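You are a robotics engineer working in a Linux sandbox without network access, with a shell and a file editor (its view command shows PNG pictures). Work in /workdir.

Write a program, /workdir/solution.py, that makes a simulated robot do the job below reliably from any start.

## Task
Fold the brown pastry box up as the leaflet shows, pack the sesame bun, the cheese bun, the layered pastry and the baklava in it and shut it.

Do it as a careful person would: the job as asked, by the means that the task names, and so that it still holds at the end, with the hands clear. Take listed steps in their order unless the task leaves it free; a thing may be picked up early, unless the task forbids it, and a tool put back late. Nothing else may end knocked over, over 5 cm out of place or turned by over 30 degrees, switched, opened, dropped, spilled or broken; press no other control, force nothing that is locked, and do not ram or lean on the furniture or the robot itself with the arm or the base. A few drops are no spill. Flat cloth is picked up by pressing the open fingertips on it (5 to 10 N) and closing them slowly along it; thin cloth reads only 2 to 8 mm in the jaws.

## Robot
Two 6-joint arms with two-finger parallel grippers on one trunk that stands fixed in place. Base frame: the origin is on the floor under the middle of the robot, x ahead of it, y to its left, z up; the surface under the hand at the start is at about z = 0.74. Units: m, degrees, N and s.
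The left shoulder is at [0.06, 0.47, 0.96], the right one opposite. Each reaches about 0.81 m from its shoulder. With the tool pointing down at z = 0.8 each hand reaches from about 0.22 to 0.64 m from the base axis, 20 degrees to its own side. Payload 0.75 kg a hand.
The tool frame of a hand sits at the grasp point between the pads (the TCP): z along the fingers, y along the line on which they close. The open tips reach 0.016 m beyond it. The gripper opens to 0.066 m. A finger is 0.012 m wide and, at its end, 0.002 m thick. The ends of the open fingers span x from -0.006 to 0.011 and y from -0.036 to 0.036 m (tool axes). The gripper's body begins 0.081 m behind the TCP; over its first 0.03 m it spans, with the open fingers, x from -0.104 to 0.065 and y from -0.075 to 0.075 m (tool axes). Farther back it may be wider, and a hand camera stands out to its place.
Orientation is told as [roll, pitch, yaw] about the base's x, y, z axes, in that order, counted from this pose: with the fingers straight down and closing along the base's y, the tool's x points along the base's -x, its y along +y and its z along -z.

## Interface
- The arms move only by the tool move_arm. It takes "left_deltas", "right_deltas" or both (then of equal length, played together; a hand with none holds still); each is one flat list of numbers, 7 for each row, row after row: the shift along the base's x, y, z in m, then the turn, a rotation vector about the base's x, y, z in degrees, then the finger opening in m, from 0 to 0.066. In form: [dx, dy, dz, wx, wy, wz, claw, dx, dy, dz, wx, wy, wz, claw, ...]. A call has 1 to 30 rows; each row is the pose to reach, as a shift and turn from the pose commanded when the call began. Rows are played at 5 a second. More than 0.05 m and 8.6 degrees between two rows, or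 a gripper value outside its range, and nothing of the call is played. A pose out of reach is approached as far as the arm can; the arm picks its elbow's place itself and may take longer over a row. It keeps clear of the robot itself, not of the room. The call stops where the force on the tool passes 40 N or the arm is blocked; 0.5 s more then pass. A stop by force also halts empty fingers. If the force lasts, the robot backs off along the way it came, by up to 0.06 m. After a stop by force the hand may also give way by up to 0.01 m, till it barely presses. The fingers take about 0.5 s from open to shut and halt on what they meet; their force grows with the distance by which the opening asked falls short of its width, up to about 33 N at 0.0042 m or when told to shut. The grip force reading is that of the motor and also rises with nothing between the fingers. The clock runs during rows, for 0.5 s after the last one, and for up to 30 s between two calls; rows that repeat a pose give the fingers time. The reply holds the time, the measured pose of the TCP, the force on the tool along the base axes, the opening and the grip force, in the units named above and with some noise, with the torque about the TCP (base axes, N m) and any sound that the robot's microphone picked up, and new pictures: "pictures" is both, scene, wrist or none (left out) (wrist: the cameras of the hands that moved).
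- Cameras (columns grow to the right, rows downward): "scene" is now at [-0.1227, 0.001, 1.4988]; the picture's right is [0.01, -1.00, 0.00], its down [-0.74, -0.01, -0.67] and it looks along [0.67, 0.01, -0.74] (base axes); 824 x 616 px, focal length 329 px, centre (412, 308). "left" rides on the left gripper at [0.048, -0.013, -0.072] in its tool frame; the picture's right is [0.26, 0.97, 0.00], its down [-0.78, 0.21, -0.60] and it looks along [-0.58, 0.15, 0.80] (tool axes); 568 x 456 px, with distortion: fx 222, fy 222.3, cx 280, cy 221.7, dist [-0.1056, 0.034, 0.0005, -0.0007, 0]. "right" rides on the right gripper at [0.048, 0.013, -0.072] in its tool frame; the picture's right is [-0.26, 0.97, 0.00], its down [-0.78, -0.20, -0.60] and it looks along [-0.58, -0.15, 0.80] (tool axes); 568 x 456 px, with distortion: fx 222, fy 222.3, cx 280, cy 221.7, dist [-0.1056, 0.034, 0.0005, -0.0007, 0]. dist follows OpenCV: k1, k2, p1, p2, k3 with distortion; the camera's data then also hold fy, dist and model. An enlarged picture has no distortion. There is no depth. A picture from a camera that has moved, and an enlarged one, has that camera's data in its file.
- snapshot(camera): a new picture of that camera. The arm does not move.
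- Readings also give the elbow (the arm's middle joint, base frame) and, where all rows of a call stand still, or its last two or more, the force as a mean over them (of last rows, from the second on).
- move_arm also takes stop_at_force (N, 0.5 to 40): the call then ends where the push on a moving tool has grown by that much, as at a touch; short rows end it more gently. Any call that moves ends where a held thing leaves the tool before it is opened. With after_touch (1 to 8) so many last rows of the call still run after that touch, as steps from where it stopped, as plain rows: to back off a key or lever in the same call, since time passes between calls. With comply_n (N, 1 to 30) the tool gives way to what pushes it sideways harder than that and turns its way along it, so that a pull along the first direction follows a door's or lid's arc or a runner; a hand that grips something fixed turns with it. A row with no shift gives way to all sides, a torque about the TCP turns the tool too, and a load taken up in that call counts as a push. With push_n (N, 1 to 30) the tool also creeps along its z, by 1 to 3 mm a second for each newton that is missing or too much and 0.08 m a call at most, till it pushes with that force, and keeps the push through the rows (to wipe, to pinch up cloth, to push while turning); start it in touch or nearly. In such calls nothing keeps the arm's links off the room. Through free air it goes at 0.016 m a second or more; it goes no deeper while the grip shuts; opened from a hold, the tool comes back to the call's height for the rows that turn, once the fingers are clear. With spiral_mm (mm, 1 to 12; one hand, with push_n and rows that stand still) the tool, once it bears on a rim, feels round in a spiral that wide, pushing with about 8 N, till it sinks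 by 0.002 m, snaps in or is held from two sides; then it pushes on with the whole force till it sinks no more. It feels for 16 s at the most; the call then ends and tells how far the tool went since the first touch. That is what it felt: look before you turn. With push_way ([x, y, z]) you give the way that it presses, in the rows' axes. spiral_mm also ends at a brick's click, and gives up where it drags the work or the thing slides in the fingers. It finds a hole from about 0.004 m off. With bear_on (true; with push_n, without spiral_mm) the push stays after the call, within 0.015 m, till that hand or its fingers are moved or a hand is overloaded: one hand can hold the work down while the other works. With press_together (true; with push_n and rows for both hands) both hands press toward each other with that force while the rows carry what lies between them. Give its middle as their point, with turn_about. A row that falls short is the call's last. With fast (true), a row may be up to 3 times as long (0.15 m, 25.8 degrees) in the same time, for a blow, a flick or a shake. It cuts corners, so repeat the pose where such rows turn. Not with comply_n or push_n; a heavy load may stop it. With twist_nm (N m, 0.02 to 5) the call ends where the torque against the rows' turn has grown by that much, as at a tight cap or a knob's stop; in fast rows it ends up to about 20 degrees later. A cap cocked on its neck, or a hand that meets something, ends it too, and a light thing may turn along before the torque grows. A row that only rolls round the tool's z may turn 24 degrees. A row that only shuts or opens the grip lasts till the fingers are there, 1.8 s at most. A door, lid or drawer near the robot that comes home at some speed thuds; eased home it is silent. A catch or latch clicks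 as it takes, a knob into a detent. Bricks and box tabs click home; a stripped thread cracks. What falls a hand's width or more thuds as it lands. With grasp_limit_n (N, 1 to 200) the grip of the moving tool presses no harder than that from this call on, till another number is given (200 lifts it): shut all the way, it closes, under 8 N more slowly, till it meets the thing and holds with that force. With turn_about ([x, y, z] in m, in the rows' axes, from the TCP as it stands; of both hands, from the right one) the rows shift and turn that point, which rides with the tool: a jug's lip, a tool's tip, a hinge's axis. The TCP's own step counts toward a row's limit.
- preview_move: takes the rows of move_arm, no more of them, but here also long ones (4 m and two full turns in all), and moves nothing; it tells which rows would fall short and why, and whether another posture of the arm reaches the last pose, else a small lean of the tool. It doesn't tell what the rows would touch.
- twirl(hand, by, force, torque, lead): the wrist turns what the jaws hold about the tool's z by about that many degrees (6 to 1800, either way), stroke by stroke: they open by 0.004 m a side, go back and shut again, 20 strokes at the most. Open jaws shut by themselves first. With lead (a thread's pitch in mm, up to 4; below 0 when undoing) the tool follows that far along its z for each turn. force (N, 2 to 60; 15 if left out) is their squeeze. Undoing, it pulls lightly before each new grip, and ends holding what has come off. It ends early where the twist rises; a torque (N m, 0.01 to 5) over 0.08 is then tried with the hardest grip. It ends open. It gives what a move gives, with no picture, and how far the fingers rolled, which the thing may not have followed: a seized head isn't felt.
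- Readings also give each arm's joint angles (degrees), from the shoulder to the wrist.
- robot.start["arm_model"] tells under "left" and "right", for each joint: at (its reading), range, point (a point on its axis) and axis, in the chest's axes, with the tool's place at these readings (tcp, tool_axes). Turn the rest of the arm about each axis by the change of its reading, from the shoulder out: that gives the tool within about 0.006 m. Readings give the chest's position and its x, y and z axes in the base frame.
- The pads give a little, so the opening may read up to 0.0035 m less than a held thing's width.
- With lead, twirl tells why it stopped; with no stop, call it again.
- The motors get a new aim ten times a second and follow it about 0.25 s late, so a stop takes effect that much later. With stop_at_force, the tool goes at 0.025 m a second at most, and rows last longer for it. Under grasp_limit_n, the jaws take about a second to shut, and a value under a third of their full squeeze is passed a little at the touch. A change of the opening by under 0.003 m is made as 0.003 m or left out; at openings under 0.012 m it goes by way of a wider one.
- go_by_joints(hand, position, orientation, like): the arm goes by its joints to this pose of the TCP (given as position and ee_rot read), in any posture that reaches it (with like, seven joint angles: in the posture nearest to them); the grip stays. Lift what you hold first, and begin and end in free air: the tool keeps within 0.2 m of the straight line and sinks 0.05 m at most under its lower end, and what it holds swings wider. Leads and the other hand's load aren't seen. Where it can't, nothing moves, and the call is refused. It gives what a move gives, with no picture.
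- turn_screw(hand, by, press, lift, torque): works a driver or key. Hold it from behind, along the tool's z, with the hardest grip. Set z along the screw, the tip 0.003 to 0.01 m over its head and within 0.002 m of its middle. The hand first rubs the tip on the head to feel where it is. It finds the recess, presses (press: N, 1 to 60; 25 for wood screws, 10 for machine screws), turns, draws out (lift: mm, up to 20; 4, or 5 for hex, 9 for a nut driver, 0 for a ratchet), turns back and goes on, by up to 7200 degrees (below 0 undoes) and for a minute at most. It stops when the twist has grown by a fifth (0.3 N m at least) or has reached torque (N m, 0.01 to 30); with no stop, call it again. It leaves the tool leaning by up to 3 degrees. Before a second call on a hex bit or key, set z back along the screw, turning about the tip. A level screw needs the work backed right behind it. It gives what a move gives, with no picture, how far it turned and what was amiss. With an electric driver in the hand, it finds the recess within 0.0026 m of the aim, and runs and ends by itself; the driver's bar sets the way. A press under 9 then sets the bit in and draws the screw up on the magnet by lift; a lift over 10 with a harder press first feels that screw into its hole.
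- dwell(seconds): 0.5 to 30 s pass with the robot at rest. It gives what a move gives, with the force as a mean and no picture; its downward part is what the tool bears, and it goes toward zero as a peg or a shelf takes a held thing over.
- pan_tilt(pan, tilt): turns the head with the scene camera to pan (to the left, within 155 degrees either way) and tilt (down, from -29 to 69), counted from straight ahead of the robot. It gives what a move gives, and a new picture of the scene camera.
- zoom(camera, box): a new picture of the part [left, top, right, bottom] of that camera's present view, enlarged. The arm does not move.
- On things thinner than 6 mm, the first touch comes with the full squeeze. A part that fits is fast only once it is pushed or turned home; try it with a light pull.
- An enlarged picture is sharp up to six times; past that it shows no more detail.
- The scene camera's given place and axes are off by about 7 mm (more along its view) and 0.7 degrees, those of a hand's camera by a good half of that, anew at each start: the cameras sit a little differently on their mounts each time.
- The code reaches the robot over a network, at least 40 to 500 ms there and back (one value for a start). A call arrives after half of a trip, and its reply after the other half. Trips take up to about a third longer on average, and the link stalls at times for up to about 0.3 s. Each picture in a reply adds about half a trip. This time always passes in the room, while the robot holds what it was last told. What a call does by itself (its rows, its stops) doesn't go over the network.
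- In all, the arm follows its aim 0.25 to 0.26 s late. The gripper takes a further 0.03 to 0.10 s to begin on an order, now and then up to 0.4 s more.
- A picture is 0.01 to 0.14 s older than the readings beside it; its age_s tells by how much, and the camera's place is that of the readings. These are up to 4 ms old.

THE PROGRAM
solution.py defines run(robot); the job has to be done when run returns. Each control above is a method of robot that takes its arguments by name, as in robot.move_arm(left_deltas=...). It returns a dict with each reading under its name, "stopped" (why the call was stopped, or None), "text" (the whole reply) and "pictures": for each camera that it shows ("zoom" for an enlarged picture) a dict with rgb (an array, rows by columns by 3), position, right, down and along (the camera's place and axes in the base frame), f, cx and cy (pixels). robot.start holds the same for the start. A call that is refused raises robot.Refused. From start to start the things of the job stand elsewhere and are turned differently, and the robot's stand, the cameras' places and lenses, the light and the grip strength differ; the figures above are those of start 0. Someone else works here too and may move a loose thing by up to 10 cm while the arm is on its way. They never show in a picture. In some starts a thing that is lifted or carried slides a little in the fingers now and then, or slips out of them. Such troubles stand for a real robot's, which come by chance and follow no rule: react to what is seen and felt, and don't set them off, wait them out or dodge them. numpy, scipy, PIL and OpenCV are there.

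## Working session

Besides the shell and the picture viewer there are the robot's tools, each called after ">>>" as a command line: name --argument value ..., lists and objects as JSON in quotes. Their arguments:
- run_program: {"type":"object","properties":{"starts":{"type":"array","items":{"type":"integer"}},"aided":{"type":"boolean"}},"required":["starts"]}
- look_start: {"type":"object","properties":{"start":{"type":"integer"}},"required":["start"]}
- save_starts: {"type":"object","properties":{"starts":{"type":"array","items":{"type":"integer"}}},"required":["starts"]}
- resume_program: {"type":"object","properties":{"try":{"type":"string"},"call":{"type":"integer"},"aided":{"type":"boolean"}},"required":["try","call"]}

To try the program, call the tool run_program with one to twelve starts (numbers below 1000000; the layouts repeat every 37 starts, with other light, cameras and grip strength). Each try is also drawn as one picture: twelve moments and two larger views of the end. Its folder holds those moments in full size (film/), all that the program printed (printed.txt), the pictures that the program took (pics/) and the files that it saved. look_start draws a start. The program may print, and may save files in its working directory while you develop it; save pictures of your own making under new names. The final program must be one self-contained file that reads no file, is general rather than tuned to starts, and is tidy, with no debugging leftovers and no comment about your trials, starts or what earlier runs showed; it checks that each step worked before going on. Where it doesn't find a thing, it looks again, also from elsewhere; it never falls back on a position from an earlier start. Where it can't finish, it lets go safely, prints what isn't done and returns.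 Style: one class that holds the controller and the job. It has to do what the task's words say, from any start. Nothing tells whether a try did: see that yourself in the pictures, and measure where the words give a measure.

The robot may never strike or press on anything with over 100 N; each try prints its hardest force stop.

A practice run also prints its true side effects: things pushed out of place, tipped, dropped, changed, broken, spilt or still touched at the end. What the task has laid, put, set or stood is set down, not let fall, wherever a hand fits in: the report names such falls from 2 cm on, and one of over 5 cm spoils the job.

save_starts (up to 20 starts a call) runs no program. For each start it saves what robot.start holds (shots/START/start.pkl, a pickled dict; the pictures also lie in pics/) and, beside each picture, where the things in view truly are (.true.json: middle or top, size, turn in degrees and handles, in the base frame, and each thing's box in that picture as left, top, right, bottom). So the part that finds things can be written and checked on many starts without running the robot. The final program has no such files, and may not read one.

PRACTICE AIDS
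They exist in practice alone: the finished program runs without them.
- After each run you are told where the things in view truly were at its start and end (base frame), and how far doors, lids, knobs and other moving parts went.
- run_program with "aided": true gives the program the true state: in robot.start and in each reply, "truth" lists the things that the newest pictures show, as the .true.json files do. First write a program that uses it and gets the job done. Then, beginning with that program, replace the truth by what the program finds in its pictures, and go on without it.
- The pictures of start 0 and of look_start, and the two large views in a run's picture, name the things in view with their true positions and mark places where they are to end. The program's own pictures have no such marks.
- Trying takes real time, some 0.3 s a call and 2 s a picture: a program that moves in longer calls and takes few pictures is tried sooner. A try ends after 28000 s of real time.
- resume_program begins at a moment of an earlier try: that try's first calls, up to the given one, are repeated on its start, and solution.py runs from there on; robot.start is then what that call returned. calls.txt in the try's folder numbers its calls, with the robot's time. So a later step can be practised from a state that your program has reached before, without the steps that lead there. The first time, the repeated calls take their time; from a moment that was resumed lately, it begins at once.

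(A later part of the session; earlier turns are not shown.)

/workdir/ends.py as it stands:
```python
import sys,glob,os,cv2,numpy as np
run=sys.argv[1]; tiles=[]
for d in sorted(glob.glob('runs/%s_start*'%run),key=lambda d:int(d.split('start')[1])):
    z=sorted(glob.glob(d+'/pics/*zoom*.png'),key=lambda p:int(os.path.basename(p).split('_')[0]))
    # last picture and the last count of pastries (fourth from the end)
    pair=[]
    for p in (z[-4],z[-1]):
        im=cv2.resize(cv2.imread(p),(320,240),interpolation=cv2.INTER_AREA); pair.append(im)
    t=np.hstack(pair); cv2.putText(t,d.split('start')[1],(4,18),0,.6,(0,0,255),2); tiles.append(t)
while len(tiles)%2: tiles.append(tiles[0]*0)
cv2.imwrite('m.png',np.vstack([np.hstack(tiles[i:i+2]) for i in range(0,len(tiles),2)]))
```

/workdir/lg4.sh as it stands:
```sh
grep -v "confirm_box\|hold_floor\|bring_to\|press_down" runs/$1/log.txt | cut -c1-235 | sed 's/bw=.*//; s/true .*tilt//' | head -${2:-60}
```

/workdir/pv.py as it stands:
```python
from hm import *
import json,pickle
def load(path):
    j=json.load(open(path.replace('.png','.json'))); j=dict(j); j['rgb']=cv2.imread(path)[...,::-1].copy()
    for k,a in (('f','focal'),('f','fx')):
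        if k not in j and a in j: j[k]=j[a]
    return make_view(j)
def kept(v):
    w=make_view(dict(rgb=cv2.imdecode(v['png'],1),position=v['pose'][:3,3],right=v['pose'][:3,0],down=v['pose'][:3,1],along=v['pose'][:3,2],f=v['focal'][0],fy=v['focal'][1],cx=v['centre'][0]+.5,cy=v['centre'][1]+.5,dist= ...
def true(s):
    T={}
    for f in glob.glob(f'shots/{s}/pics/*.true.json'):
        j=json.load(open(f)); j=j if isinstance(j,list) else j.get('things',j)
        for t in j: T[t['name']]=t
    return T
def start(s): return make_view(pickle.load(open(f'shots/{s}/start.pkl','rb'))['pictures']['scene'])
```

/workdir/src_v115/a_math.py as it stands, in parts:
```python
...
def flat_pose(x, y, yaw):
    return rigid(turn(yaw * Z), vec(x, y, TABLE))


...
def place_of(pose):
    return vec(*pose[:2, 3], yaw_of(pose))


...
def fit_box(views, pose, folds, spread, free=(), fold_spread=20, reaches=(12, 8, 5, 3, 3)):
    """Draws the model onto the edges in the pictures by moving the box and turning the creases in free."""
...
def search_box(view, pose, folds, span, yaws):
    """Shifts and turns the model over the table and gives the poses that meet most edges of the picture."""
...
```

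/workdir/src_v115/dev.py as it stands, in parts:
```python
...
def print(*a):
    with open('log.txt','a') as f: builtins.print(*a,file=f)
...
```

```bash
cd /workdir && cp final_v115.py solution.py; sed -n '/===== r/,$p' runs/116_start35/log.txt | grep -v "confirm_box\|hold_floor\|bring_to\|press_down\| l B " | cut -c1-235 | sed 's/bw=.*//; s/true .*tilt//' | head -50
```

```text
(no output)
```

```bash
cd /workdir; sed -n '/===== s3/,$p' runs/116_start35/log.txt | cut -c1-235 | sed 's/bw=.*//' | head -40; grep "cal cost\|edge\|^left\|^right" runs/116_start35/log.txt | cut -c1-200; cmp solution.py final_v115.py && echo clean
```

```text
cal cost 16.4 [0.2 1.1 1.2 0.9 1.4 0.6 1.1 1.4 0.6 1.2 1.1 1.5 1.2]
left [ 1.5  0.5 -0.6 -2.1 -1.6  2. ] [-0.8  0.3 -2.6  0.1  0.2  0.1]
right [ 0.2 -0.1  0.3 -2.6  1.3  2.2] [ 1.   1.2 -2.3 -0.2 -0.2 -0.1]
edge 0.302
clean
```

```bash
cd /workdir && tail -22 runs/116_start35/log.txt | cut -c1-240; ls runs/116_start35; cat > t72.py <<'EOF'
from pv import *
import time
f=sorted(glob.glob('runs/115_start34/pics/*_scene.png'))[1]; v=load(f); z=np.zeros(15); t=time.time()
for yaws in (range(-90,91,2),range(92,269,2)):
    fits=[fit_box([v],p,z,(0.01,0.01,0.01,0.5,0.5,3),reaches=(6,4,3,3)) for p in search_box(v,flat_pose(.45,.1,0),z,.42,yaws)]
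    print([(np.round(place_of(f.pose)*(1e3,1e3,1)).tolist(),round(f.hits),round(f.quality,2)) for f in fits],round(time.time()-t,1))
EOF
timeout 60 python3 t72.py
```

```text
  bring_to [395. 175.   0.] from [399.4 165.5  -0.6]
  > look:confirm_box [111] true [0.398, 0.17, 0.741] 0.0 tilt 0 est-true [ 1.5 -4.5] -0.6 q 0.88 bw=1/0 lid=-2/0 S+=90/93 S-=92/91 W-=1/0 E+f=-38/-39 E+b=-39/-39 E-f=-42/-42 E-b=-42/-42
  > look:fold_ear [114] true [0.398, 0.172, 0.742] 0.0 tilt 0 est-true [ 2.1 -4.9] -0.5 q 0.87 bw=1/0 lid=-2?/0 S+=90/93 S-=92/91 W-=1?/0 E+f=-38/-39 E+b=-39?/-39 E-f=-42/-42 E-b=-42?/-42
  > look:check [123] true [0.398, 0.172, 0.742] 0.0 tilt 0 est-true [ 1.4 -4.5] -0.3 q 0.86 bw=1/0 lid=-2?/0 S+=92/93 S-=92/91 W-=1?/0 E+f=-38/-39 E+b=88/88 E-f=-42/-42 E-b=-42/-42
  > look:check [131] true [0.398, 0.172, 0.742] 0.0 tilt 0 est-true [ 1.2 -4.7] -0.4 q 0.89 lid=-1?/0 S+=92/93 S-=92/90 W-=1?/0 E+f=-38/-39 E+b=88/88 E-f=-42/-42 E-b=88/88
SETTLE left [-3.  -1.9 -2. ]
SETTLE left [ 3.   2.2 -0.3]
  > look:check [139] true [0.395, 0.172, 0.742] 1.0 tilt 0 est-true [ 2.5 -3.8] 0.1 q 0.85 fw=-1.2/0 bw=2?/0 lid=-1?/0 S+=86/87 S-=92/90 W-=1?/0 E+f=84/87 E+b=88/88 E-f=-42/-42 E-b=88/88
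SETTLE left [-0.8  1.5  2.8]
  > look:check [148] true [0.395, 0.172, 0.742] 1.0 tilt 0 est-true [ 2.  -3.7] 0.1 q 0.90 bw=2?/0 lid=-1?/0 S+=86/87 S-=90/88 W-=1?/0 E+f=84/87 E+b=88/88 E-f=87/86 E-b=88/88
Traceback (most recent call last):
  File "solution.py", line 1913, in run
    try: experiment(b)
         ~~~~~~~~~~^^^
  File "solution.py", line 1925, in experiment
    b.k=3; b.mark('s3'); b.quiet=False
           ~~~~~~^^^^^^
  File "solution.py", line 1848, in mark
    open('state_%s.txt'%name,'w').write('%d %s'%(s.n,base64.b64encode(zlib.compress(pickle.dumps(d))).decode())); print('=====',name,'call',s.n,'t',s.reading['t'])
                                                                                    ~~~~~~~~~~~~^^^
AttributeError: Can't get local object 'experiment.<locals>.<lambda>'

calls.txt
film
film.png
log.txt
pics
printed.txt
solution.py
state_s3.txt
[([378.0, 100.0, 20.0], 235, np.float32(0.64)), ([376.0, 107.0, 20.0], 239, np.float32(0.66)), ([378.0, 100.0, 20.0], 236, np.float32(0.65)), ([377.0, 104.0, 19.0], 232, np.float32(0.63))] 2.5
[([378.0, 108.0, -160.0], 381, np.float32(0.92)), ([378.0, 108.0, -160.0], 383, np.float32(0.92)), ([378.0, 108.0, -160.0], 382, np.float32(0.92)), ([378.0, 108.0, -160.0], 385, np.float32(0.93))] 4.7
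```

>>> run_program --starts '[5000,5004,5008,5012]'

```text
start 5000: the program ran to its end; ended at 1147 s after 392 calls; force stops 0; side effects: none; picture: runs/117_start5000/film.png
truly, at the start (base frame, m): brown pastry box middle [0.357, 0.152, 0.741], turned 4.0 degrees; sesame bun middle [0.457, -0.235, 0.759], turned -149.0 degrees; brown pastry box inside top [0.356, 0.154, 0.743], turned 4.0 degrees; cheese bun middle [0.441, -0.366, 0.759], turned -149.0 degrees; layered pastry middle [0.387, -0.277, 0.757], turned -149.0 degrees; baklava middle [0.511, -0.323, 0.756], turned -149.0 degrees; brown pastry box wall top middle [0.366, 0.005, 0.741], turned to -0.0 degrees (shut 90.0, open 0.0); brown pastry box inner wall middle [0.368, -0.025, 0.741], turned to -0.0 degrees (shut 90.0, open 0.0); brown pastry box front wall middle [0.364, 0.034, 0.741], turned to -0.0 degrees (shut 90.0, open 0.0); brown pastry box left front ear middle [0.251, 0.028, 0.741], turned to -0.0 degrees (shut 90.0, open 0.0); brown pastry box right front ear middle [0.477, 0.043, 0.741], turned to -0.0 degrees (shut 90.0, open 0.0); brown pastry box left side middle [0.244, 0.145, 0.741], turned to 0.0 degrees (shut 90.0, open 0.0); pastry pan middle [0.449, -0.3, 0.744], turned -149.0 degrees; brown pastry box right side middle [0.469, 0.16, 0.741], turned to 0.0 degrees (shut 90.0, open 0.0); pastry box leaflet middle [0.638, 0.16, 0.873], turned -91.0 degrees; brown pastry box back wall middle [0.349, 0.27, 0.741], turned to -0.0 degrees (shut 90.0, open 0.0)
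truly, at the end (base frame, m): brown pastry box middle [0.349, 0.101, 0.741], turned -1.0 degrees; brown pastry box inside top [0.349, 0.103, 0.743], turned -1.0 degrees; pastry pan middle [0.449, -0.3, 0.744], turned -149.0 degrees; red napkin middle [0.579, 0.675, 0.761], its own corners [[0.563, 0.675, 0.751], [0.668, 0.68, 0.741], [0.531, 0.612, 0.752], [0.474, 0.661, 0.741]], 18% lying open; brown pastry box back wall middle [0.35, 0.194, 0.768], turned to 87.6 degrees (shut 90.0, open 0.0); brown pastry box left back ear middle [0.293, 0.191, 0.768], turned to 89.5 degrees (shut 90.0, open 0.0); brown pastry box right back ear middle [0.408, 0.188, 0.768], turned to 89.5 degrees (shut 90.0, open 0.0)
truly, parts that move: brown pastry box wall top turns from 90 (shut) to 0 (open) degrees: -0 at the start, -0.1 to 97.7 on the way, 94.8 at the end; brown pastry box inner wall turns from 90 (shut) to 0 (open) degrees: -0 at the start, -0 to 110 on the way, 84.4 at the end; brown pastry box front wall turns from 90 (shut) to 0 (open) degrees: -0 at the start, -1 to 90.5 on the way, 89.5 at the end; brown pastry box left front ear turns from 90 (shut) to 0 (open) degrees: -0 at the start, -78.5 to 151.4 on the way, 89.6 at the end; brown pastry box right front ear turns from 90 (shut) to 0 (open) degrees: -0 at the start, -75.8 to 152.1 on the way, 89.6 at the end; brown pastry box left side turns from 90 (shut) to 0 (open) degrees: 0 at the start, 0 to 161 on the way, 89.8 at the end; brown pastry box right side turns from 90 (shut) to 0 (open) degrees: 0 at the start, 0 to 160.2 on the way, 89.8 at the end; brown pastry box back wall turns from 90 (shut) to 0 (open) degrees: -0 at the start, -0 to 87.6 on the way, 87.6 at the end
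The box is folded, packed and shut.

start 5004: the program ran to its end; ended at 1392 s after 524 calls; force stops 0; side effects: none; picture: runs/117_start5004/film.png
truly, at the start (base frame, m): brown pastry box middle [0.442, 0.266, 0.741], turned 16.0 degrees; sesame bun middle [0.525, -0.134, 0.759], turned 146.0 degrees; brown pastry box inside top [0.441, 0.268, 0.743], turned 16.0 degrees; cheese bun middle [0.399, -0.174, 0.759], turned 146.0 degrees; layered pastry middle [0.458, -0.088, 0.757], turned 146.0 degrees; baklava middle [0.466, -0.22, 0.756], turned 146.0 degrees; brown pastry box left front ear middle [0.365, 0.123, 0.741], turned to -0.0 degrees (shut 90.0, open 0.0); brown pastry box left side middle [0.333, 0.236, 0.741], turned to 0.0 degrees (shut 90.0, open 0.0); brown pastry box front wall middle [0.474, 0.153, 0.741], turned to -0.0 degrees (shut 90.0, open 0.0); brown pastry box wall top middle [0.482, 0.124, 0.741], turned to -0.0 degrees (shut 90.0, open 0.0); pastry pan middle [0.462, -0.154, 0.744], turned 146.0 degrees; brown pastry box inner wall middle [0.49, 0.096, 0.741], turned to -0.0 degrees (shut 90.0, open 0.0); brown pastry box left back ear middle [0.301, 0.349, 0.741], turned to 0.0 degrees (shut 90.0, open 0.0); brown pastry box back wall middle [0.41, 0.38, 0.741], turned to -0.0 degrees (shut 90.0, open 0.0); brown pastry box right front ear middle [0.583, 0.184, 0.741], turned to -0.0 degrees (shut 90.0, open 0.0); brown pastry box right side middle [0.551, 0.297, 0.741], turned to 0.0 degrees (shut 90.0, open 0.0)
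truly, at the end (base frame, m): brown pastry box middle [0.356, 0.098, 0.741], turned 0.0 degrees; sesame bun middle [0.387, 0.129, 0.758], turned 180.0 degrees; brown pastry box inside top [0.356, 0.1, 0.743], turned 0.0 degrees; cheese bun middle [0.324, 0.068, 0.758], turned 174.0 degrees; layered pastry middle [0.322, 0.137, 0.756], turned -180.0 degrees; baklava middle [0.467, -0.226, 0.756], turned 145.0 degrees; brown pastry box lid flap middle [0.355, 0.313, 0.93], turned to 79.1 degrees (shut 90.0, open 0.0); brown pastry box lid middle [0.355, 0.282, 0.842], turned to 25.1 degrees (shut 90.0, open 0.0); brown pastry box left lid wing middle [0.273, 0.266, 0.856], turned to 89.7 degrees (shut 90.0, open 0.0); brown pastry box right lid wing middle [0.437, 0.267, 0.856], turned to 89.7 degrees (shut 90.0, open 0.0); brown pastry box back wall middle [0.355, 0.213, 0.756], turned to 31.8 degrees (shut 90.0, open 0.0); brown pastry box left back ear middle [0.298, 0.189, 0.768], turned to 84.5 degrees (shut 90.0, open 0.0); brown pastry box right back ear middle [0.413, 0.189, 0.768], turned to 84.9 degrees (shut 90.0, open 0.0)
truly, parts that move: brown pastry box left front ear turns from 90 (shut) to 0 (open) degrees: -0 at the start, -78.9 to 152.4 on the way, 89.6 at the end; brown pastry box left side turns from 90 (shut) to 0 (open) degrees: 0 at the start, 0 to 161.2 on the way, 89.4 at the end; brown pastry box front wall turns from 90 (shut) to 0 (open) degrees: -0 at the start, -2.3 to 90.5 on the way, 89.5 at the end; brown pastry box wall top turns from 90 (shut) to 0 (open) degrees: -0 at the start, -0.4 to 96.9 on the way, 91.7 at the end; brown pastry box inner wall turns from 90 (shut) to 0 (open) degrees: -0 at the start, -0 to 109.5 on the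 way, 87.5 at the end; brown pastry box left back ear turns from 90 (shut) to 0 (open) degrees: 0 at the start, -78.9 to 149.7 on the way, 84.5 at the end; brown pastry box back wall turns from 90 (shut) to 0 (open) degrees: -0 at the start, -2.2 to 51.7 on the way, 31.8 at the end; brown pastry box right front ear turns from 90 (shut) to 0 (open) degrees: -0 at the start, -75.4 to 146.2 on the way, 89.6 at the end
Starting over, as the baklava is no longer where it was.
Starting over, as the baklava is no longer where it was.
Starting over, as the baklava is no longer where it was.
Starting over, as the baklava is no longer where it was.
Starting over, as the baklava is no longer where it was.
Starting over, as the baklava is no longer where it was.
Starting over, as the baklava is no longer where it was.
Starting over, as the baklava is no longer where it was.
Starting over, as the baklava is no longer where it was.
Starting over, as the baklava is no longer where it was.
Starting over, as the baklava is no longer where it was.
Stopped, as not all four pastries are in the box. Not done: packing the pastries, shutting the lid.

start 5008: the program ran to its end; ended at 1137 s after 452 calls; force stops 1, the hardest at 40 N; side effects: none; picture: runs/117_start5008/film.png
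truly, at the start (base frame, m): brown pastry box middle [0.521, 0.216, 0.741], turned 9.0 degrees; sesame bun middle [0.482, -0.166, 0.759], turned -14.0 degrees; brown pastry box inside top [0.521, 0.218, 0.743], turned 9.0 degrees; cheese bun middle [0.587, -0.085, 0.759], turned -14.0 degrees; layered pastry middle [0.561, -0.186, 0.757], turned -14.0 degrees; baklava middle [0.507, -0.065, 0.756], turned -14.0 degrees; brown pastry box left side middle [0.409, 0.198, 0.741], turned to 0.0 degrees (shut 90.0, open 0.0); pastry pan middle [0.534, -0.125, 0.744], turned -14.0 degrees; brown pastry box left back ear middle [0.391, 0.315, 0.741], turned to 0.0 degrees (shut 90.0, open 0.0); brown pastry box left front ear middle [0.428, 0.082, 0.741], turned to -0.0 degrees (shut 90.0, open 0.0); brown pastry box back wall middle [0.502, 0.333, 0.741], turned to -0.0 degrees (shut 90.0, open 0.0); brown pastry box front wall middle [0.54, 0.099, 0.741], turned to -0.0 degrees (shut 90.0, open 0.0); brown pastry box inner wall middle [0.549, 0.041, 0.741], turned to -0.0 degrees (shut 90.0, open 0.0); brown pastry box wall top middle [0.544, 0.07, 0.741], turned to -0.0 degrees (shut 90.0, open 0.0); brown pastry box left lid wing middle [0.383, 0.432, 0.741], turned to 0.0 degrees (shut 90.0, open 0.0); brown pastry box right side middle [0.633, 0.234, 0.741], turned to 0.0 degrees (shut 90.0, open 0.0)
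truly, at the end (base frame, m): brown pastry box middle [0.341, 0.104, 0.741], turned -2.0 degrees; brown pastry box inside top [0.341, 0.105, 0.743], turned -2.0 degrees; brown pastry box left back ear middle [0.286, 0.194, 0.768], turned to 89.5 degrees (shut 90.0, open 0.0); brown pastry box back wall middle [0.344, 0.196, 0.768], turned to 87.6 degrees (shut 90.0, open 0.0); brown pastry box right back ear middle [0.401, 0.19, 0.768], turned to 89.5 degrees (shut 90.0, open 0.0)
truly, parts that move: brown pastry box left side turns from 90 (shut) to 0 (open) degrees: 0 at the start, 0 to 160.9 on the way, 89.8 at the end; brown pastry box left back ear turns from 90 (shut) to 0 (open) degrees: 0 at the start, -78 to 153.9 on the way, 89.5 at the end; brown pastry box left front ear turns from 90 (shut) to 0 (open) degrees: -0 at the start, -78 to 152.5 on the way, 89.6 at the end; brown pastry box back wall turns from 90 (shut) to 0 (open) degrees: -0 at the start, -2.7 to 87.6 on the way, 87.6 at the end; brown pastry box front wall turns from 90 (shut) to 0 (open) degrees: -0 at the start, -1.1 to 90.5 on the way, 89.5 at the end; brown pastry box inner wall turns from 90 (shut) to 0 (open) degrees: -0 at the start, -0 to 109.4 on the way, 84.4 at the end; brown pastry box wall top turns from 90 (shut) to 0 (open) degrees: -0 at the start, -0.1 to 95.8 on the way, 94.8 at the end; brown pastry box left lid wing turns from 90 (shut) to 0 (open) degrees: 0 at the start, 0 to 158.2 on the way, 89 at the end
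Starting over, as the arm was stopped: stopped in row 17 (left hand): the force on the tool passed its limit at 40 N (the readings are from after the stop); the commanded pose is now the measured one.
The box is folded, packed and shut.

start 5012: the program ran to its end; ended at 1049 s after 425 calls; force stops 0; side effects: none; picture: runs/117_start5012/film.png
truly, at the start (base frame, m): brown pastry box middle [0.344, 0.017, 0.741], turned -29.0 degrees; sesame bun middle [0.369, -0.236, 0.759], turned -122.0 degrees; brown pastry box inside top [0.345, 0.019, 0.743], turned -29.0 degrees; cheese bun middle [0.414, -0.361, 0.759], turned -122.0 degrees; layered pastry middle [0.325, -0.306, 0.757], turned -122.0 degrees; baklava middle [0.457, -0.291, 0.756], turned -122.0 degrees; brown pastry box front wall middle [0.286, -0.086, 0.741], turned to -0.0 degrees (shut 90.0, open 0.0); brown pastry box left side middle [0.245, 0.072, 0.741], turned to -0.0 degrees (shut 90.0, open 0.0); brown pastry box wall top middle [0.272, -0.112, 0.741], turned to -0.0 degrees (shut 90.0, open 0.0); brown pastry box left front ear middle [0.188, -0.03, 0.741], turned to -0.0 degrees (shut 90.0, open 0.0); brown pastry box inner wall middle [0.258, -0.138, 0.741], turned to 0.0 degrees (shut 90.0, open 0.0); brown pastry box right side middle [0.443, -0.038, 0.741], turned to -0.0 degrees (shut 90.0, open 0.0); brown pastry box right front ear middle [0.385, -0.14, 0.741], turned to -0.0 degrees (shut 90.0, open 0.0); brown pastry box back wall middle [0.402, 0.121, 0.741], turned to -0.0 degrees (shut 90.0, open 0.0); pastry pan middle [0.391, -0.299, 0.744], turned -122.0 degrees; brown pastry box left back ear middle [0.302, 0.175, 0.741], turned to 0.0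 degrees (shut 90.0, open 0.0)
truly, at the end (base frame, m): brown pastry box middle [0.348, 0.105, 0.741], turned -1.0 degrees; brown pastry box inside top [0.348, 0.107, 0.743], turned -1.0 degrees; pastry pan middle [0.391, -0.299, 0.744], turned -122.0 degrees; brown pastry box left back ear middle [0.291, 0.194, 0.768], turned to 89.5 degrees (shut 90.0, open 0.0); brown pastry box back wall middle [0.348, 0.198, 0.768], turned to 87.6 degrees (shut 90.0, open 0.0); brown pastry box right back ear middle [0.406, 0.193, 0.768], turned to 89.5 degrees (shut 90.0, open 0.0); red napkin middle [0.629, 0.625, 0.761], its own corners [[0.613, 0.625, 0.751], [0.718, 0.63, 0.741], [0.581, 0.562, 0.752], [0.524, 0.611, 0.741]], 18% lying open
truly, parts that move: brown pastry box front wall turns from 90 (shut) to 0 (open) degrees: -0 at the start, -4.5 to 90.5 on the way, 89.5 at the end; brown pastry box left side turns from 90 (shut) to 0 (open) degrees: -0 at the start, -0 to 160.7 on the way, 89.8 at the end; brown pastry box wall top turns from 90 (shut) to 0 (open) degrees: -0 at the start, -0.1 to 94.9 on the way, 94.8 at the end; brown pastry box left front ear turns from 90 (shut) to 0 (open) degrees: -0 at the start, -77.4 to 152 on the way, 89.6 at the end; brown pastry box inner wall turns from 90 (shut) to 0 (open) degrees: 0 at the start, 0 to 109.5 on the way, 84.4 at the end; brown pastry box right side turns from 90 (shut) to 0 (open) degrees: -0 at the start, -0 to 160.3 on the way, 89.8 at the end; brown pastry box right front ear turns from 90 (shut) to 0 (open) degrees: -0 at the start, -76.2 to 150.7 on the way, 89.6 at the end; brown pastry box back wall turns from 90 (shut) to 0 (open) degrees: -0 at the start, -0 to 87.6 on the way, 87.6 at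 the end
The box is folded, packed and shut.
```

>>> run_program --starts '[5016,5020,5024,5028,5032]'

```text
start 5016: the program ran to its end; ended at 1061 s after 413 calls; force stops 0; side effects: none; picture: runs/118_start5016/film.png
truly, at the start (base frame, m): brown pastry box middle [0.465, 0.188, 0.741], turned -30.0 degrees; sesame bun middle [0.451, -0.264, 0.759], turned -38.0 degrees; brown pastry box inside top [0.466, 0.189, 0.743], turned -30.0 degrees; cheese bun middle [0.579, -0.232, 0.759], turned -38.0 degrees; layered pastry middle [0.516, -0.314, 0.757], turned -38.0 degrees; baklava middle [0.514, -0.182, 0.756], turned -38.0 degrees; pastry pan middle [0.515, -0.248, 0.744], turned -38.0 degrees; brown pastry box inner wall middle [0.377, 0.034, 0.741], turned to 0.0 degrees (shut 90.0, open 0.0); brown pastry box left front ear middle [0.309, 0.142, 0.741], turned to -0.0 degrees (shut 90.0, open 0.0); brown pastry box wall top middle [0.391, 0.059, 0.741], turned to -0.0 degrees (shut 90.0, open 0.0); brown pastry box front wall middle [0.406, 0.085, 0.741], turned to -0.0 degrees (shut 90.0, open 0.0); brown pastry box left side middle [0.367, 0.244, 0.741], turned to -0.0 degrees (shut 90.0, open 0.0); brown pastry box right front ear middle [0.505, 0.03, 0.741], turned to -0.0 degrees (shut 90.0, open 0.0); brown pastry box right side middle [0.563, 0.131, 0.741], turned to 0.0 degrees (shut 90.0, open 0.0)
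truly, at the end (base frame, m): brown pastry box middle [0.35, 0.103, 0.741], turned 0.0 degrees; brown pastry box inside top [0.35, 0.104, 0.743], turned 0.0 degrees; brown pastry box back wall middle [0.349, 0.195, 0.768], turned to 87.6 degrees (shut 90.0, open 0.0); brown pastry box left back ear middle [0.292, 0.191, 0.768], turned to 89.5 degrees (shut 90.0, open 0.0); brown pastry box right back ear middle [0.406, 0.192, 0.768], turned to 89.5 degrees (shut 90.0, open 0.0)
truly, parts that move: brown pastry box inner wall turns from 90 (shut) to 0 (open) degrees: 0 at the start, 0 to 109.4 on the way, 87.9 at the end; brown pastry box left front ear turns from 90 (shut) to 0 (open) degrees: -0 at the start, -76.2 to 153.3 on the way, 89.6 at the end; brown pastry box wall top turns from 90 (shut) to 0 (open) degrees: -0 at the start, -0.1 to 96.2 on the way, 91.4 at the end; brown pastry box front wall turns from 90 (shut) to 0 (open) degrees: -0 at the start, -2.6 to 90.5 on the way, 89.5 at the end; brown pastry box left side turns from 90 (shut) to 0 (open) degrees: -0 at the start, -0 to 160.3 on the way, 89.9 at the end; brown pastry box right front ear turns from 90 (shut) to 0 (open) degrees: -0 at the start, -72.5 to 151 on the way, 89.6 at the end; brown pastry box right side turns from 90 (shut) to 0 (open) degrees: 0 at the start, 0 to 159.2 on the way, 89.8 at the end; brown pastry box left lid wing turns from 90 (shut) to 0 (open) degrees: 0 at the start, -4.5 to 158.7 on the way, 89.9 at the end
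The box is folded, packed and shut.

start 5020: the program ran to its end; ended at 1044 s after 387 calls; force stops 0; side effects: none; picture: runs/118_start5020/film.png
truly, at the start (base frame, m): brown pastry box middle [0.395, 0.227, 0.741], turned -6.0 degrees; sesame bun middle [0.52, -0.075, 0.759], turned -160.0 degrees; brown pastry box inside top [0.395, 0.228, 0.743], turned -6.0 degrees; cheese bun middle [0.48, -0.201, 0.759], turned -160.0 degrees; layered pastry middle [0.443, -0.104, 0.757], turned -160.0 degrees; baklava middle [0.556, -0.173, 0.756], turned -160.0 degrees; brown pastry box front wall middle [0.383, 0.109, 0.741], turned to -0.0 degrees (shut 90.0, open 0.0); brown pastry box wall top middle [0.38, 0.079, 0.741], turned to -0.0 degrees (shut 90.0, open 0.0); brown pastry box inner wall middle [0.378, 0.05, 0.741], turned to -0.0 degrees (shut 90.0, open 0.0); brown pastry box left front ear middle [0.271, 0.121, 0.741], turned to -0.0 degrees (shut 90.0, open 0.0); brown pastry box left side middle [0.282, 0.238, 0.741], turned to 0.0 degrees (shut 90.0, open 0.0); brown pastry box right front ear middle [0.496, 0.098, 0.741], turned to -0.0 degrees (shut 90.0, open 0.0); pastry pan middle [0.5, -0.138, 0.744], turned -160.0 degrees; brown pastry box right side middle [0.508, 0.215, 0.741], turned to 0.0 degrees (shut 90.0, open 0.0); brown pastry box back wall middle [0.407, 0.344, 0.741], turned to -0.0 degrees (shut 90.0, open 0.0); brown pastry box left back ear middle [0.294, 0.355, 0.741], turned to 0.0 degrees (shut 90.0, open 0.0)
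truly, at the end (base frame, m): brown pastry box middle [0.361, 0.094, 0.741], turned -2.0 degrees; brown pastry box inside top [0.361, 0.096, 0.743], turned -2.0 degrees; brown pastry box left back ear middle [0.307, 0.185, 0.768], turned to 89.5 degrees (shut 90.0, open 0.0); brown pastry box back wall middle [0.364, 0.187, 0.768], turned to 87.6 degrees (shut 90.0, open 0.0); brown pastry box right back ear middle [0.421, 0.18, 0.768], turned to 89.5 degrees (shut 90.0, open 0.0)
truly, parts that move: brown pastry box front wall turns from 90 (shut) to 0 (open) degrees: -0 at the start, -0.7 to 90.4 on the way, 89.5 at the end; brown pastry box wall top turns from 90 (shut) to 0 (open) degrees: -0 at the start, -0.1 to 97.8 on the way, 93.9 at the end; brown pastry box inner wall turns from 90 (shut) to 0 (open) degrees: -0 at the start, -0 to 109.6 on the way, 85.4 at the end; brown pastry box left front ear turns from 90 (shut) to 0 (open) degrees: -0 at the start, -77.6 to 152.5 on the way, 89.6 at the end; brown pastry box left side turns from 90 (shut) to 0 (open) degrees: 0 at the start, 0 to 160.8 on the way, 89.8 at the end; brown pastry box right front ear turns from 90 (shut) to 0 (open) degrees: -0 at the start, -74.8 to 152.5 on the way, 89.6 at the end; brown pastry box right side turns from 90 (shut) to 0 (open) degrees: 0 at the start, 0 to 159.9 on the way, 90 at the end; brown pastry box back wall turns from 90 (shut) to 0 (open) degrees: -0 at the start, -0.4 to 87.6 on the way, 87.6 at the end
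The box is folded, packed and shut.

start 5024: the program ran to its end; ended at 1097 s after 411 calls; force stops 0; side effects: none; picture: runs/118_start5024/film.png
truly, at the start (base frame, m): brown pastry box middle [0.322, 0.042, 0.741], turned 18.0 degrees; sesame bun middle [0.365, -0.419, 0.759], turned 71.0 degrees; brown pastry box inside top [0.321, 0.043, 0.743], turned 18.0 degrees; cheese bun middle [0.293, -0.308, 0.759], turned 71.0 degrees; layered pastry middle [0.392, -0.341, 0.757], turned 71.0 degrees; baklava middle [0.267, -0.385, 0.756], turned 71.0 degrees; brown pastry box left side middle [0.214, 0.007, 0.741], turned to -0.0 degrees (shut 90.0, open 0.0); brown pastry box front wall middle [0.358, -0.071, 0.741], turned to -0.0 degrees (shut 90.0, open 0.0); brown pastry box left front ear middle [0.25, -0.105, 0.741], turned to -0.0 degrees (shut 90.0, open 0.0); brown pastry box wall top middle [0.367, -0.099, 0.741], turned to -0.0 degrees (shut 90.0, open 0.0); brown pastry box inner wall middle [0.376, -0.127, 0.741], turned to -0.0 degrees (shut 90.0, open 0.0); brown pastry box back wall middle [0.285, 0.154, 0.741], turned to -0.0 degrees (shut 90.0, open 0.0); brown pastry box right side middle [0.429, 0.077, 0.741], turned to -0.0 degrees (shut 90.0, open 0.0); brown pastry box left back ear middle [0.178, 0.119, 0.741], turned to 0.0 degrees (shut 90.0, open 0.0); brown pastry box right front ear middle [0.465, -0.035, 0.741], turned to -0.0 degrees (shut 90.0, open 0.0); brown pastry box right back ear middle [0.393, 0.188, 0.741], turned to 0.0 degrees (shut 90.0, open 0.0)
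truly, at the end (base frame, m): brown pastry box middle [0.357, 0.105, 0.741], turned 0.0 degrees; brown pastry box inside top [0.357, 0.106, 0.743], turned 0.0 degrees; pastry pan middle [0.329, -0.363, 0.744], turned 71.0 degrees; red napkin middle [0.579, 0.575, 0.761], its own corners [[0.563, 0.574, 0.751], [0.668, 0.58, 0.741], [0.531, 0.512, 0.752], [0.474, 0.561, 0.741]], 18% lying open; brown pastry box back wall middle [0.357, 0.197, 0.768], turned to 87.6 degrees (shut 90.0, open 0.0); brown pastry box left back ear middle [0.3, 0.193, 0.768], turned to 89.5 degrees (shut 90.0, open 0.0); brown pastry box right back ear middle [0.414, 0.193, 0.768], turned to 89.5 degrees (shut 90.0, open 0.0)
truly, parts that move: brown pastry box left side turns from 90 (shut) to 0 (open) degrees: -0 at the start, -0 to 160.6 on the way, 89.8 at the end; brown pastry box front wall turns from 90 (shut) to 0 (open) degrees: -0 at the start, -1.6 to 90.5 on the way, 89.5 at the end; brown pastry box left front ear turns from 90 (shut) to 0 (open) degrees: -0 at the start, -77 to 151.6 on the way, 89.6 at the end; brown pastry box wall top turns from 90 (shut) to 0 (open) degrees: -0 at the start, -0.1 to 96.3 on the way, 90.8 at the end; brown pastry box inner wall turns from 90 (shut) to 0 (open) degrees: -0 at the start, -0 to 105.7 on the way, 88.4 at the end; brown pastry box back wall turns from 90 (shut) to 0 (open) degrees: -0 at the start, -0 to 87.6 on the way, 87.6 at the end; brown pastry box right side turns from 90 (shut) to 0 (open) degrees: -0 at the start, -0 to 160.5 on the way, 89.8 at the end; brown pastry box left back ear turns from 90 (shut) to 0 (open) degrees: 0 at the start, -77 to 156.1 on the way, 89.5 at the end
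The box is folded, packed and shut.

start 5028: the program ran to its end; ended at 927 s after 362 calls; force stops 0; side effects: none; picture: runs/118_start5028/film.png
truly, at the start (base frame, m): brown pastry box middle [0.362, 0.172, 0.741], turned 0.0 degrees; sesame bun middle [0.4, -0.196, 0.759], turned 127.0 degrees; brown pastry box inside top [0.362, 0.174, 0.743], turned 0.0 degrees; cheese bun middle [0.267, -0.194, 0.759], turned 127.0 degrees; layered pastry middle [0.35, -0.131, 0.757], turned 127.0 degrees; baklava middle [0.317, -0.259, 0.756], turned 127.0 degrees; brown pastry box front wall middle [0.362, 0.054, 0.741], turned to -0.0 degrees (shut 90.0, open 0.0); brown pastry box wall top middle [0.362, 0.024, 0.741], turned to -0.0 degrees (shut 90.0, open 0.0); brown pastry box inner wall middle [0.362, -0.005, 0.741], turned to -0.0 degrees (shut 90.0, open 0.0); brown pastry box left front ear middle [0.249, 0.054, 0.741], turned to -0.0 degrees (shut 90.0, open 0.0); pastry pan middle [0.333, -0.195, 0.744], turned 127.0 degrees; brown pastry box left side middle [0.249, 0.172, 0.741], turned to 0.0 degrees (shut 90.0, open 0.0); brown pastry box right front ear middle [0.475, 0.055, 0.741], turned to -0.0 degrees (shut 90.0, open 0.0); brown pastry box right side middle [0.475, 0.172, 0.741], turned to 0.0 degrees (shut 90.0, open 0.0); brown pastry box back wall middle [0.362, 0.29, 0.741], turned to -0.0 degrees (shut 90.0, open 0.0); pastry box leaflet middle [0.63, 0.177, 0.873], turned -89.0 degrees
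truly, at the end (base frame, m): brown pastry box middle [0.35, 0.101, 0.741], turned -2.0 degrees; brown pastry box inside top [0.35, 0.103, 0.743], turned -2.0 degrees; brown pastry box left back ear middle [0.296, 0.191, 0.768], turned to 89.5 degrees (shut 90.0, open 0.0); brown pastry box back wall middle [0.353, 0.194, 0.768], turned to 87.5 degrees (shut 90.0, open 0.0); pastry pan middle [0.333, -0.195, 0.744], turned 127.0 degrees; brown pastry box right back ear middle [0.41, 0.188, 0.768], turned to 89.5 degrees (shut 90.0, open 0.0); red napkin middle [0.529, 0.775, 0.761], its own corners [[0.513, 0.774, 0.751], [0.618, 0.78, 0.741], [0.481, 0.712, 0.752], [0.424, 0.761, 0.741]], 18% lying open
truly, parts that move: brown pastry box front wall turns from 90 (shut) to 0 (open) degrees: -0 at the start, -3.8 to 90.5 on the way, 89.5 at the end; brown pastry box wall top turns from 90 (shut) to 0 (open) degrees: -0 at the start, -0.1 to 97.3 on the way, 89.1 at the end; brown pastry box inner wall turns from 90 (shut) to 0 (open) degrees: -0 at the start, -0 to 109.7 on the way, 90.2 at the end; brown pastry box left front ear turns from 90 (shut) to 0 (open) degrees: -0 at the start, -75 to 153.1 on the way, 89.6 at the end; brown pastry box left side turns from 90 (shut) to 0 (open) degrees: 0 at the start, 0 to 160 on the way, 89.5 at the end; brown pastry box right front ear turns from 90 (shut) to 0 (open) degrees: -0 at the start, -78.9 to 153.7 on the way, 89.6 at the end; brown pastry box right side turns from 90 (shut) to 0 (open) degrees: 0 at the start, 0 to 161.2 on the way, 90 at the end; brown pastry box back wall turns from 90 (shut) to 0 (open) degrees: -0 at the start, -0.2 to 87.5 on the way, 87.5 at the end
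The box is folded, packed and shut.

start 5032: the program ran to its end; ended at 1054 s after 385 calls; force stops 0; side effects: none; picture: runs/118_start5032/film.png
truly, at the start (base frame, m): brown pastry box middle [0.399, 0.134, 0.741], turned 0.0 degrees; sesame bun middle [0.601, -0.232, 0.759], turned 80.0 degrees; brown pastry box inside top [0.399, 0.135, 0.743], turned 0.0 degrees; cheese bun middle [0.514, -0.133, 0.759], turned 80.0 degrees; layered pastry middle [0.616, -0.151, 0.757], turned 80.0 degrees; baklava middle [0.499, -0.214, 0.756], turned 80.0 degrees; brown pastry box left side middle [0.286, 0.133, 0.741], turned to 0.0 degrees (shut 90.0, open 0.0); brown pastry box left back ear middle [0.286, 0.25, 0.741], turned to 0.0 degrees (shut 90.0, open 0.0); brown pastry box left front ear middle [0.287, 0.015, 0.741], turned to -0.0 degrees (shut 90.0, open 0.0); brown pastry box back wall middle [0.399, 0.252, 0.741], turned to -0.0 degrees (shut 90.0, open 0.0); brown pastry box front wall middle [0.4, 0.015, 0.741], turned to -0.0 degrees (shut 90.0, open 0.0); brown pastry box wall top middle [0.401, -0.014, 0.741], turned to -0.0 degrees (shut 90.0, open 0.0); brown pastry box right side middle [0.513, 0.135, 0.741], turned to 0.0 degrees (shut 90.0, open 0.0); brown pastry box inner wall middle [0.401, -0.044, 0.741], turned to -0.0 degrees (shut 90.0, open 0.0); brown pastry box right back ear middle [0.512, 0.252, 0.741], turned to 0.0 degrees (shut 90.0, open 0.0); brown pastry box right front ear middle [0.513, 0.017, 0.741], turned to -0.0 degrees (shut 90.0, open 0.0)
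truly, at the end (base frame, m): brown pastry box middle [0.352, 0.105, 0.741], turned -1.0 degrees; brown pastry box inside top [0.352, 0.107, 0.743], turned -1.0 degrees; brown pastry box left back ear middle [0.296, 0.194, 0.768], turned to 89.5 degrees (shut 90.0, open 0.0); brown pastry box back wall middle [0.353, 0.198, 0.768], turned to 87.6 degrees (shut 90.0, open 0.0); brown pastry box right back ear middle [0.41, 0.193, 0.768], turned to 89.5 degrees (shut 90.0, open 0.0)
truly, parts that move: brown pastry box left side turns from 90 (shut) to 0 (open) degrees: 0 at the start, 0 to 160.6 on the way, 89.8 at the end; brown pastry box left back ear turns from 90 (shut) to 0 (open) degrees: 0 at the start, -77.2 to 153.7 on the way, 89.5 at the end; brown pastry box left front ear turns from 90 (shut) to 0 (open) degrees: -0 at the start, -77.2 to 152.3 on the way, 89.6 at the end; brown pastry box back wall turns from 90 (shut) to 0 (open) degrees: -0 at the start, -0 to 87.6 on the way, 87.6 at the end; brown pastry box front wall turns from 90 (shut) to 0 (open) degrees: -0 at the start, -1.6 to 90.4 on the way, 89.5 at the end; brown pastry box wall top turns from 90 (shut) to 0 (open) degrees: -0 at the start, -0.1 to 95.2 on the way, 91.8 at the end; brown pastry box right side turns from 90 (shut) to 0 (open) degrees: 0 at the start, 0 to 160.3 on the way, 90 at the end; brown pastry box inner wall turns from 90 (shut) to 0 (open) degrees: -0 at the start, -0 to 109.8 on the way, 87.4 at the end
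The box is folded, packed and shut.
```

```bash
cd /workdir; cmp solution.py final_v115.py && echo clean; for d in runs/117_* runs/118_*; do echo "== $d"; cut -c1-200 $d/printed.txt | head -6; done; python3 ends.py 117; cp m.png m117.png; python3 ends.py 118; cp m.png m118.png
```

```text
clean
== runs/117_start5000
The box is folded, packed and shut.
== runs/117_start5004
Starting over, as the baklava is no longer where it was.
Starting over, as the baklava is no longer where it was.
Starting over, as the baklava is no longer where it was.
Starting over, as the baklava is no longer where it was.
Starting over, as the baklava is no longer where it was.
Starting over, as the baklava is no longer where it was.
== runs/117_start5008
Starting over, as the arm was stopped: stopped in row 17 (left hand): the force on the tool passed its limit at 40 N (the readings are from after the stop); the commanded pose is now the measured one.
The box is folded, packed and shut.
== runs/117_start5012
The box is folded, packed and shut.
== runs/118_start5016
The box is folded, packed and shut.
== runs/118_start5020
The box is folded, packed and shut.
== runs/118_start5024
The box is folded, packed and shut.
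== runs/118_start5028
The box is folded, packed and shut.
== runs/118_start5032
The box is folded, packed and shut.
```

View /workdir/m117.png

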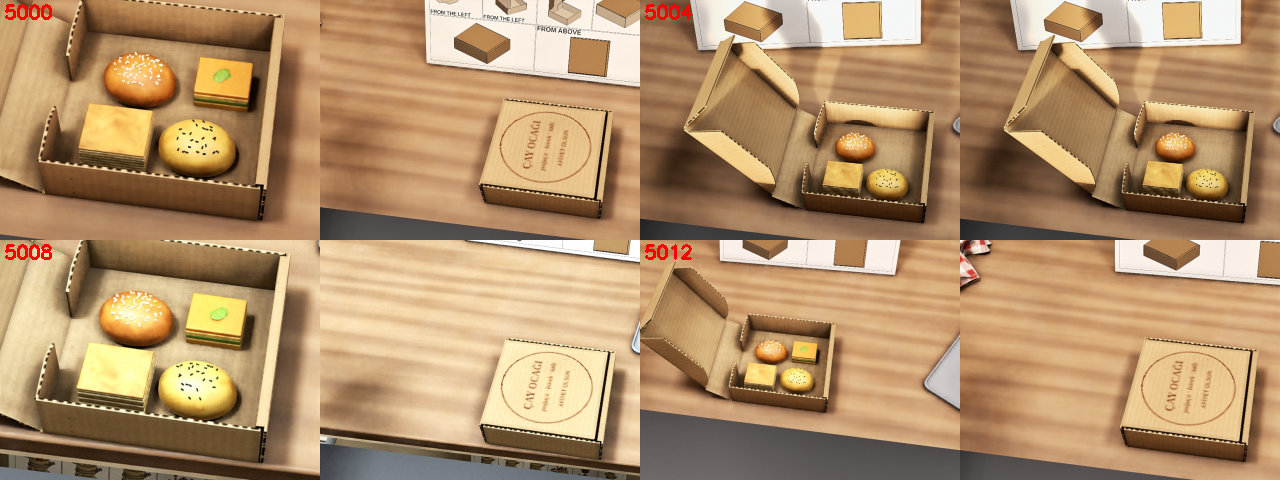

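View /workdir/m118.png

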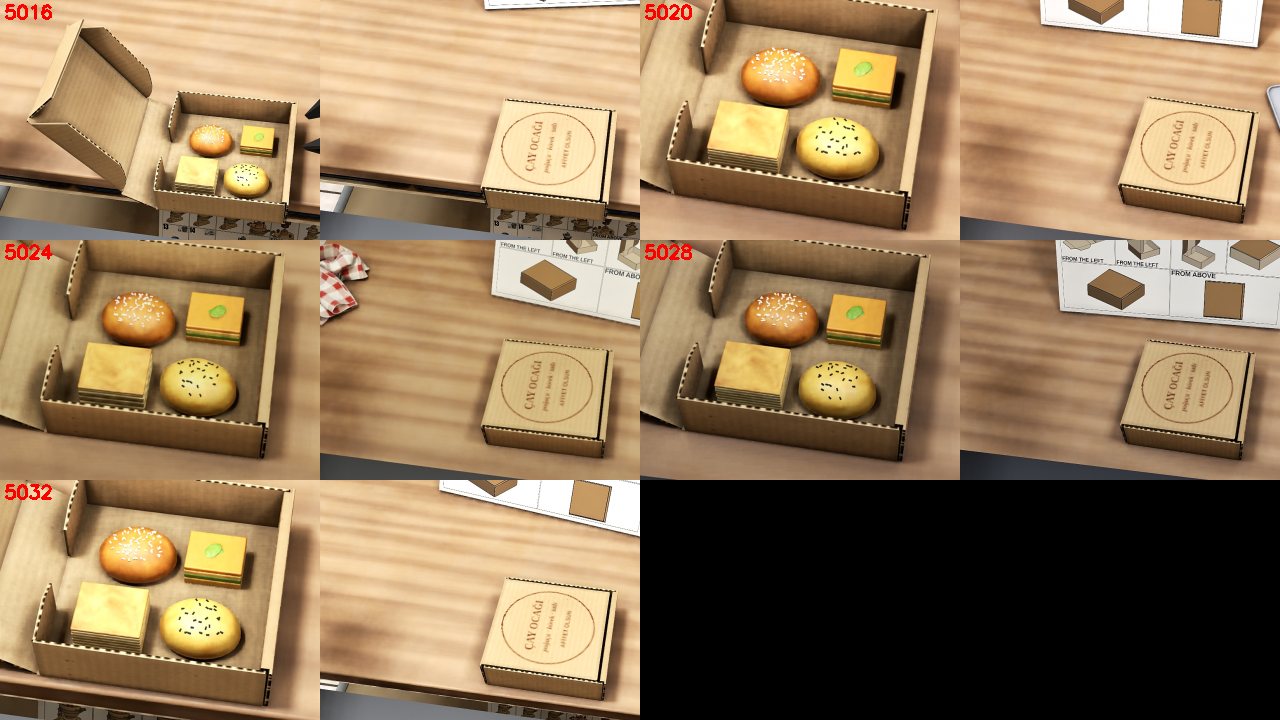

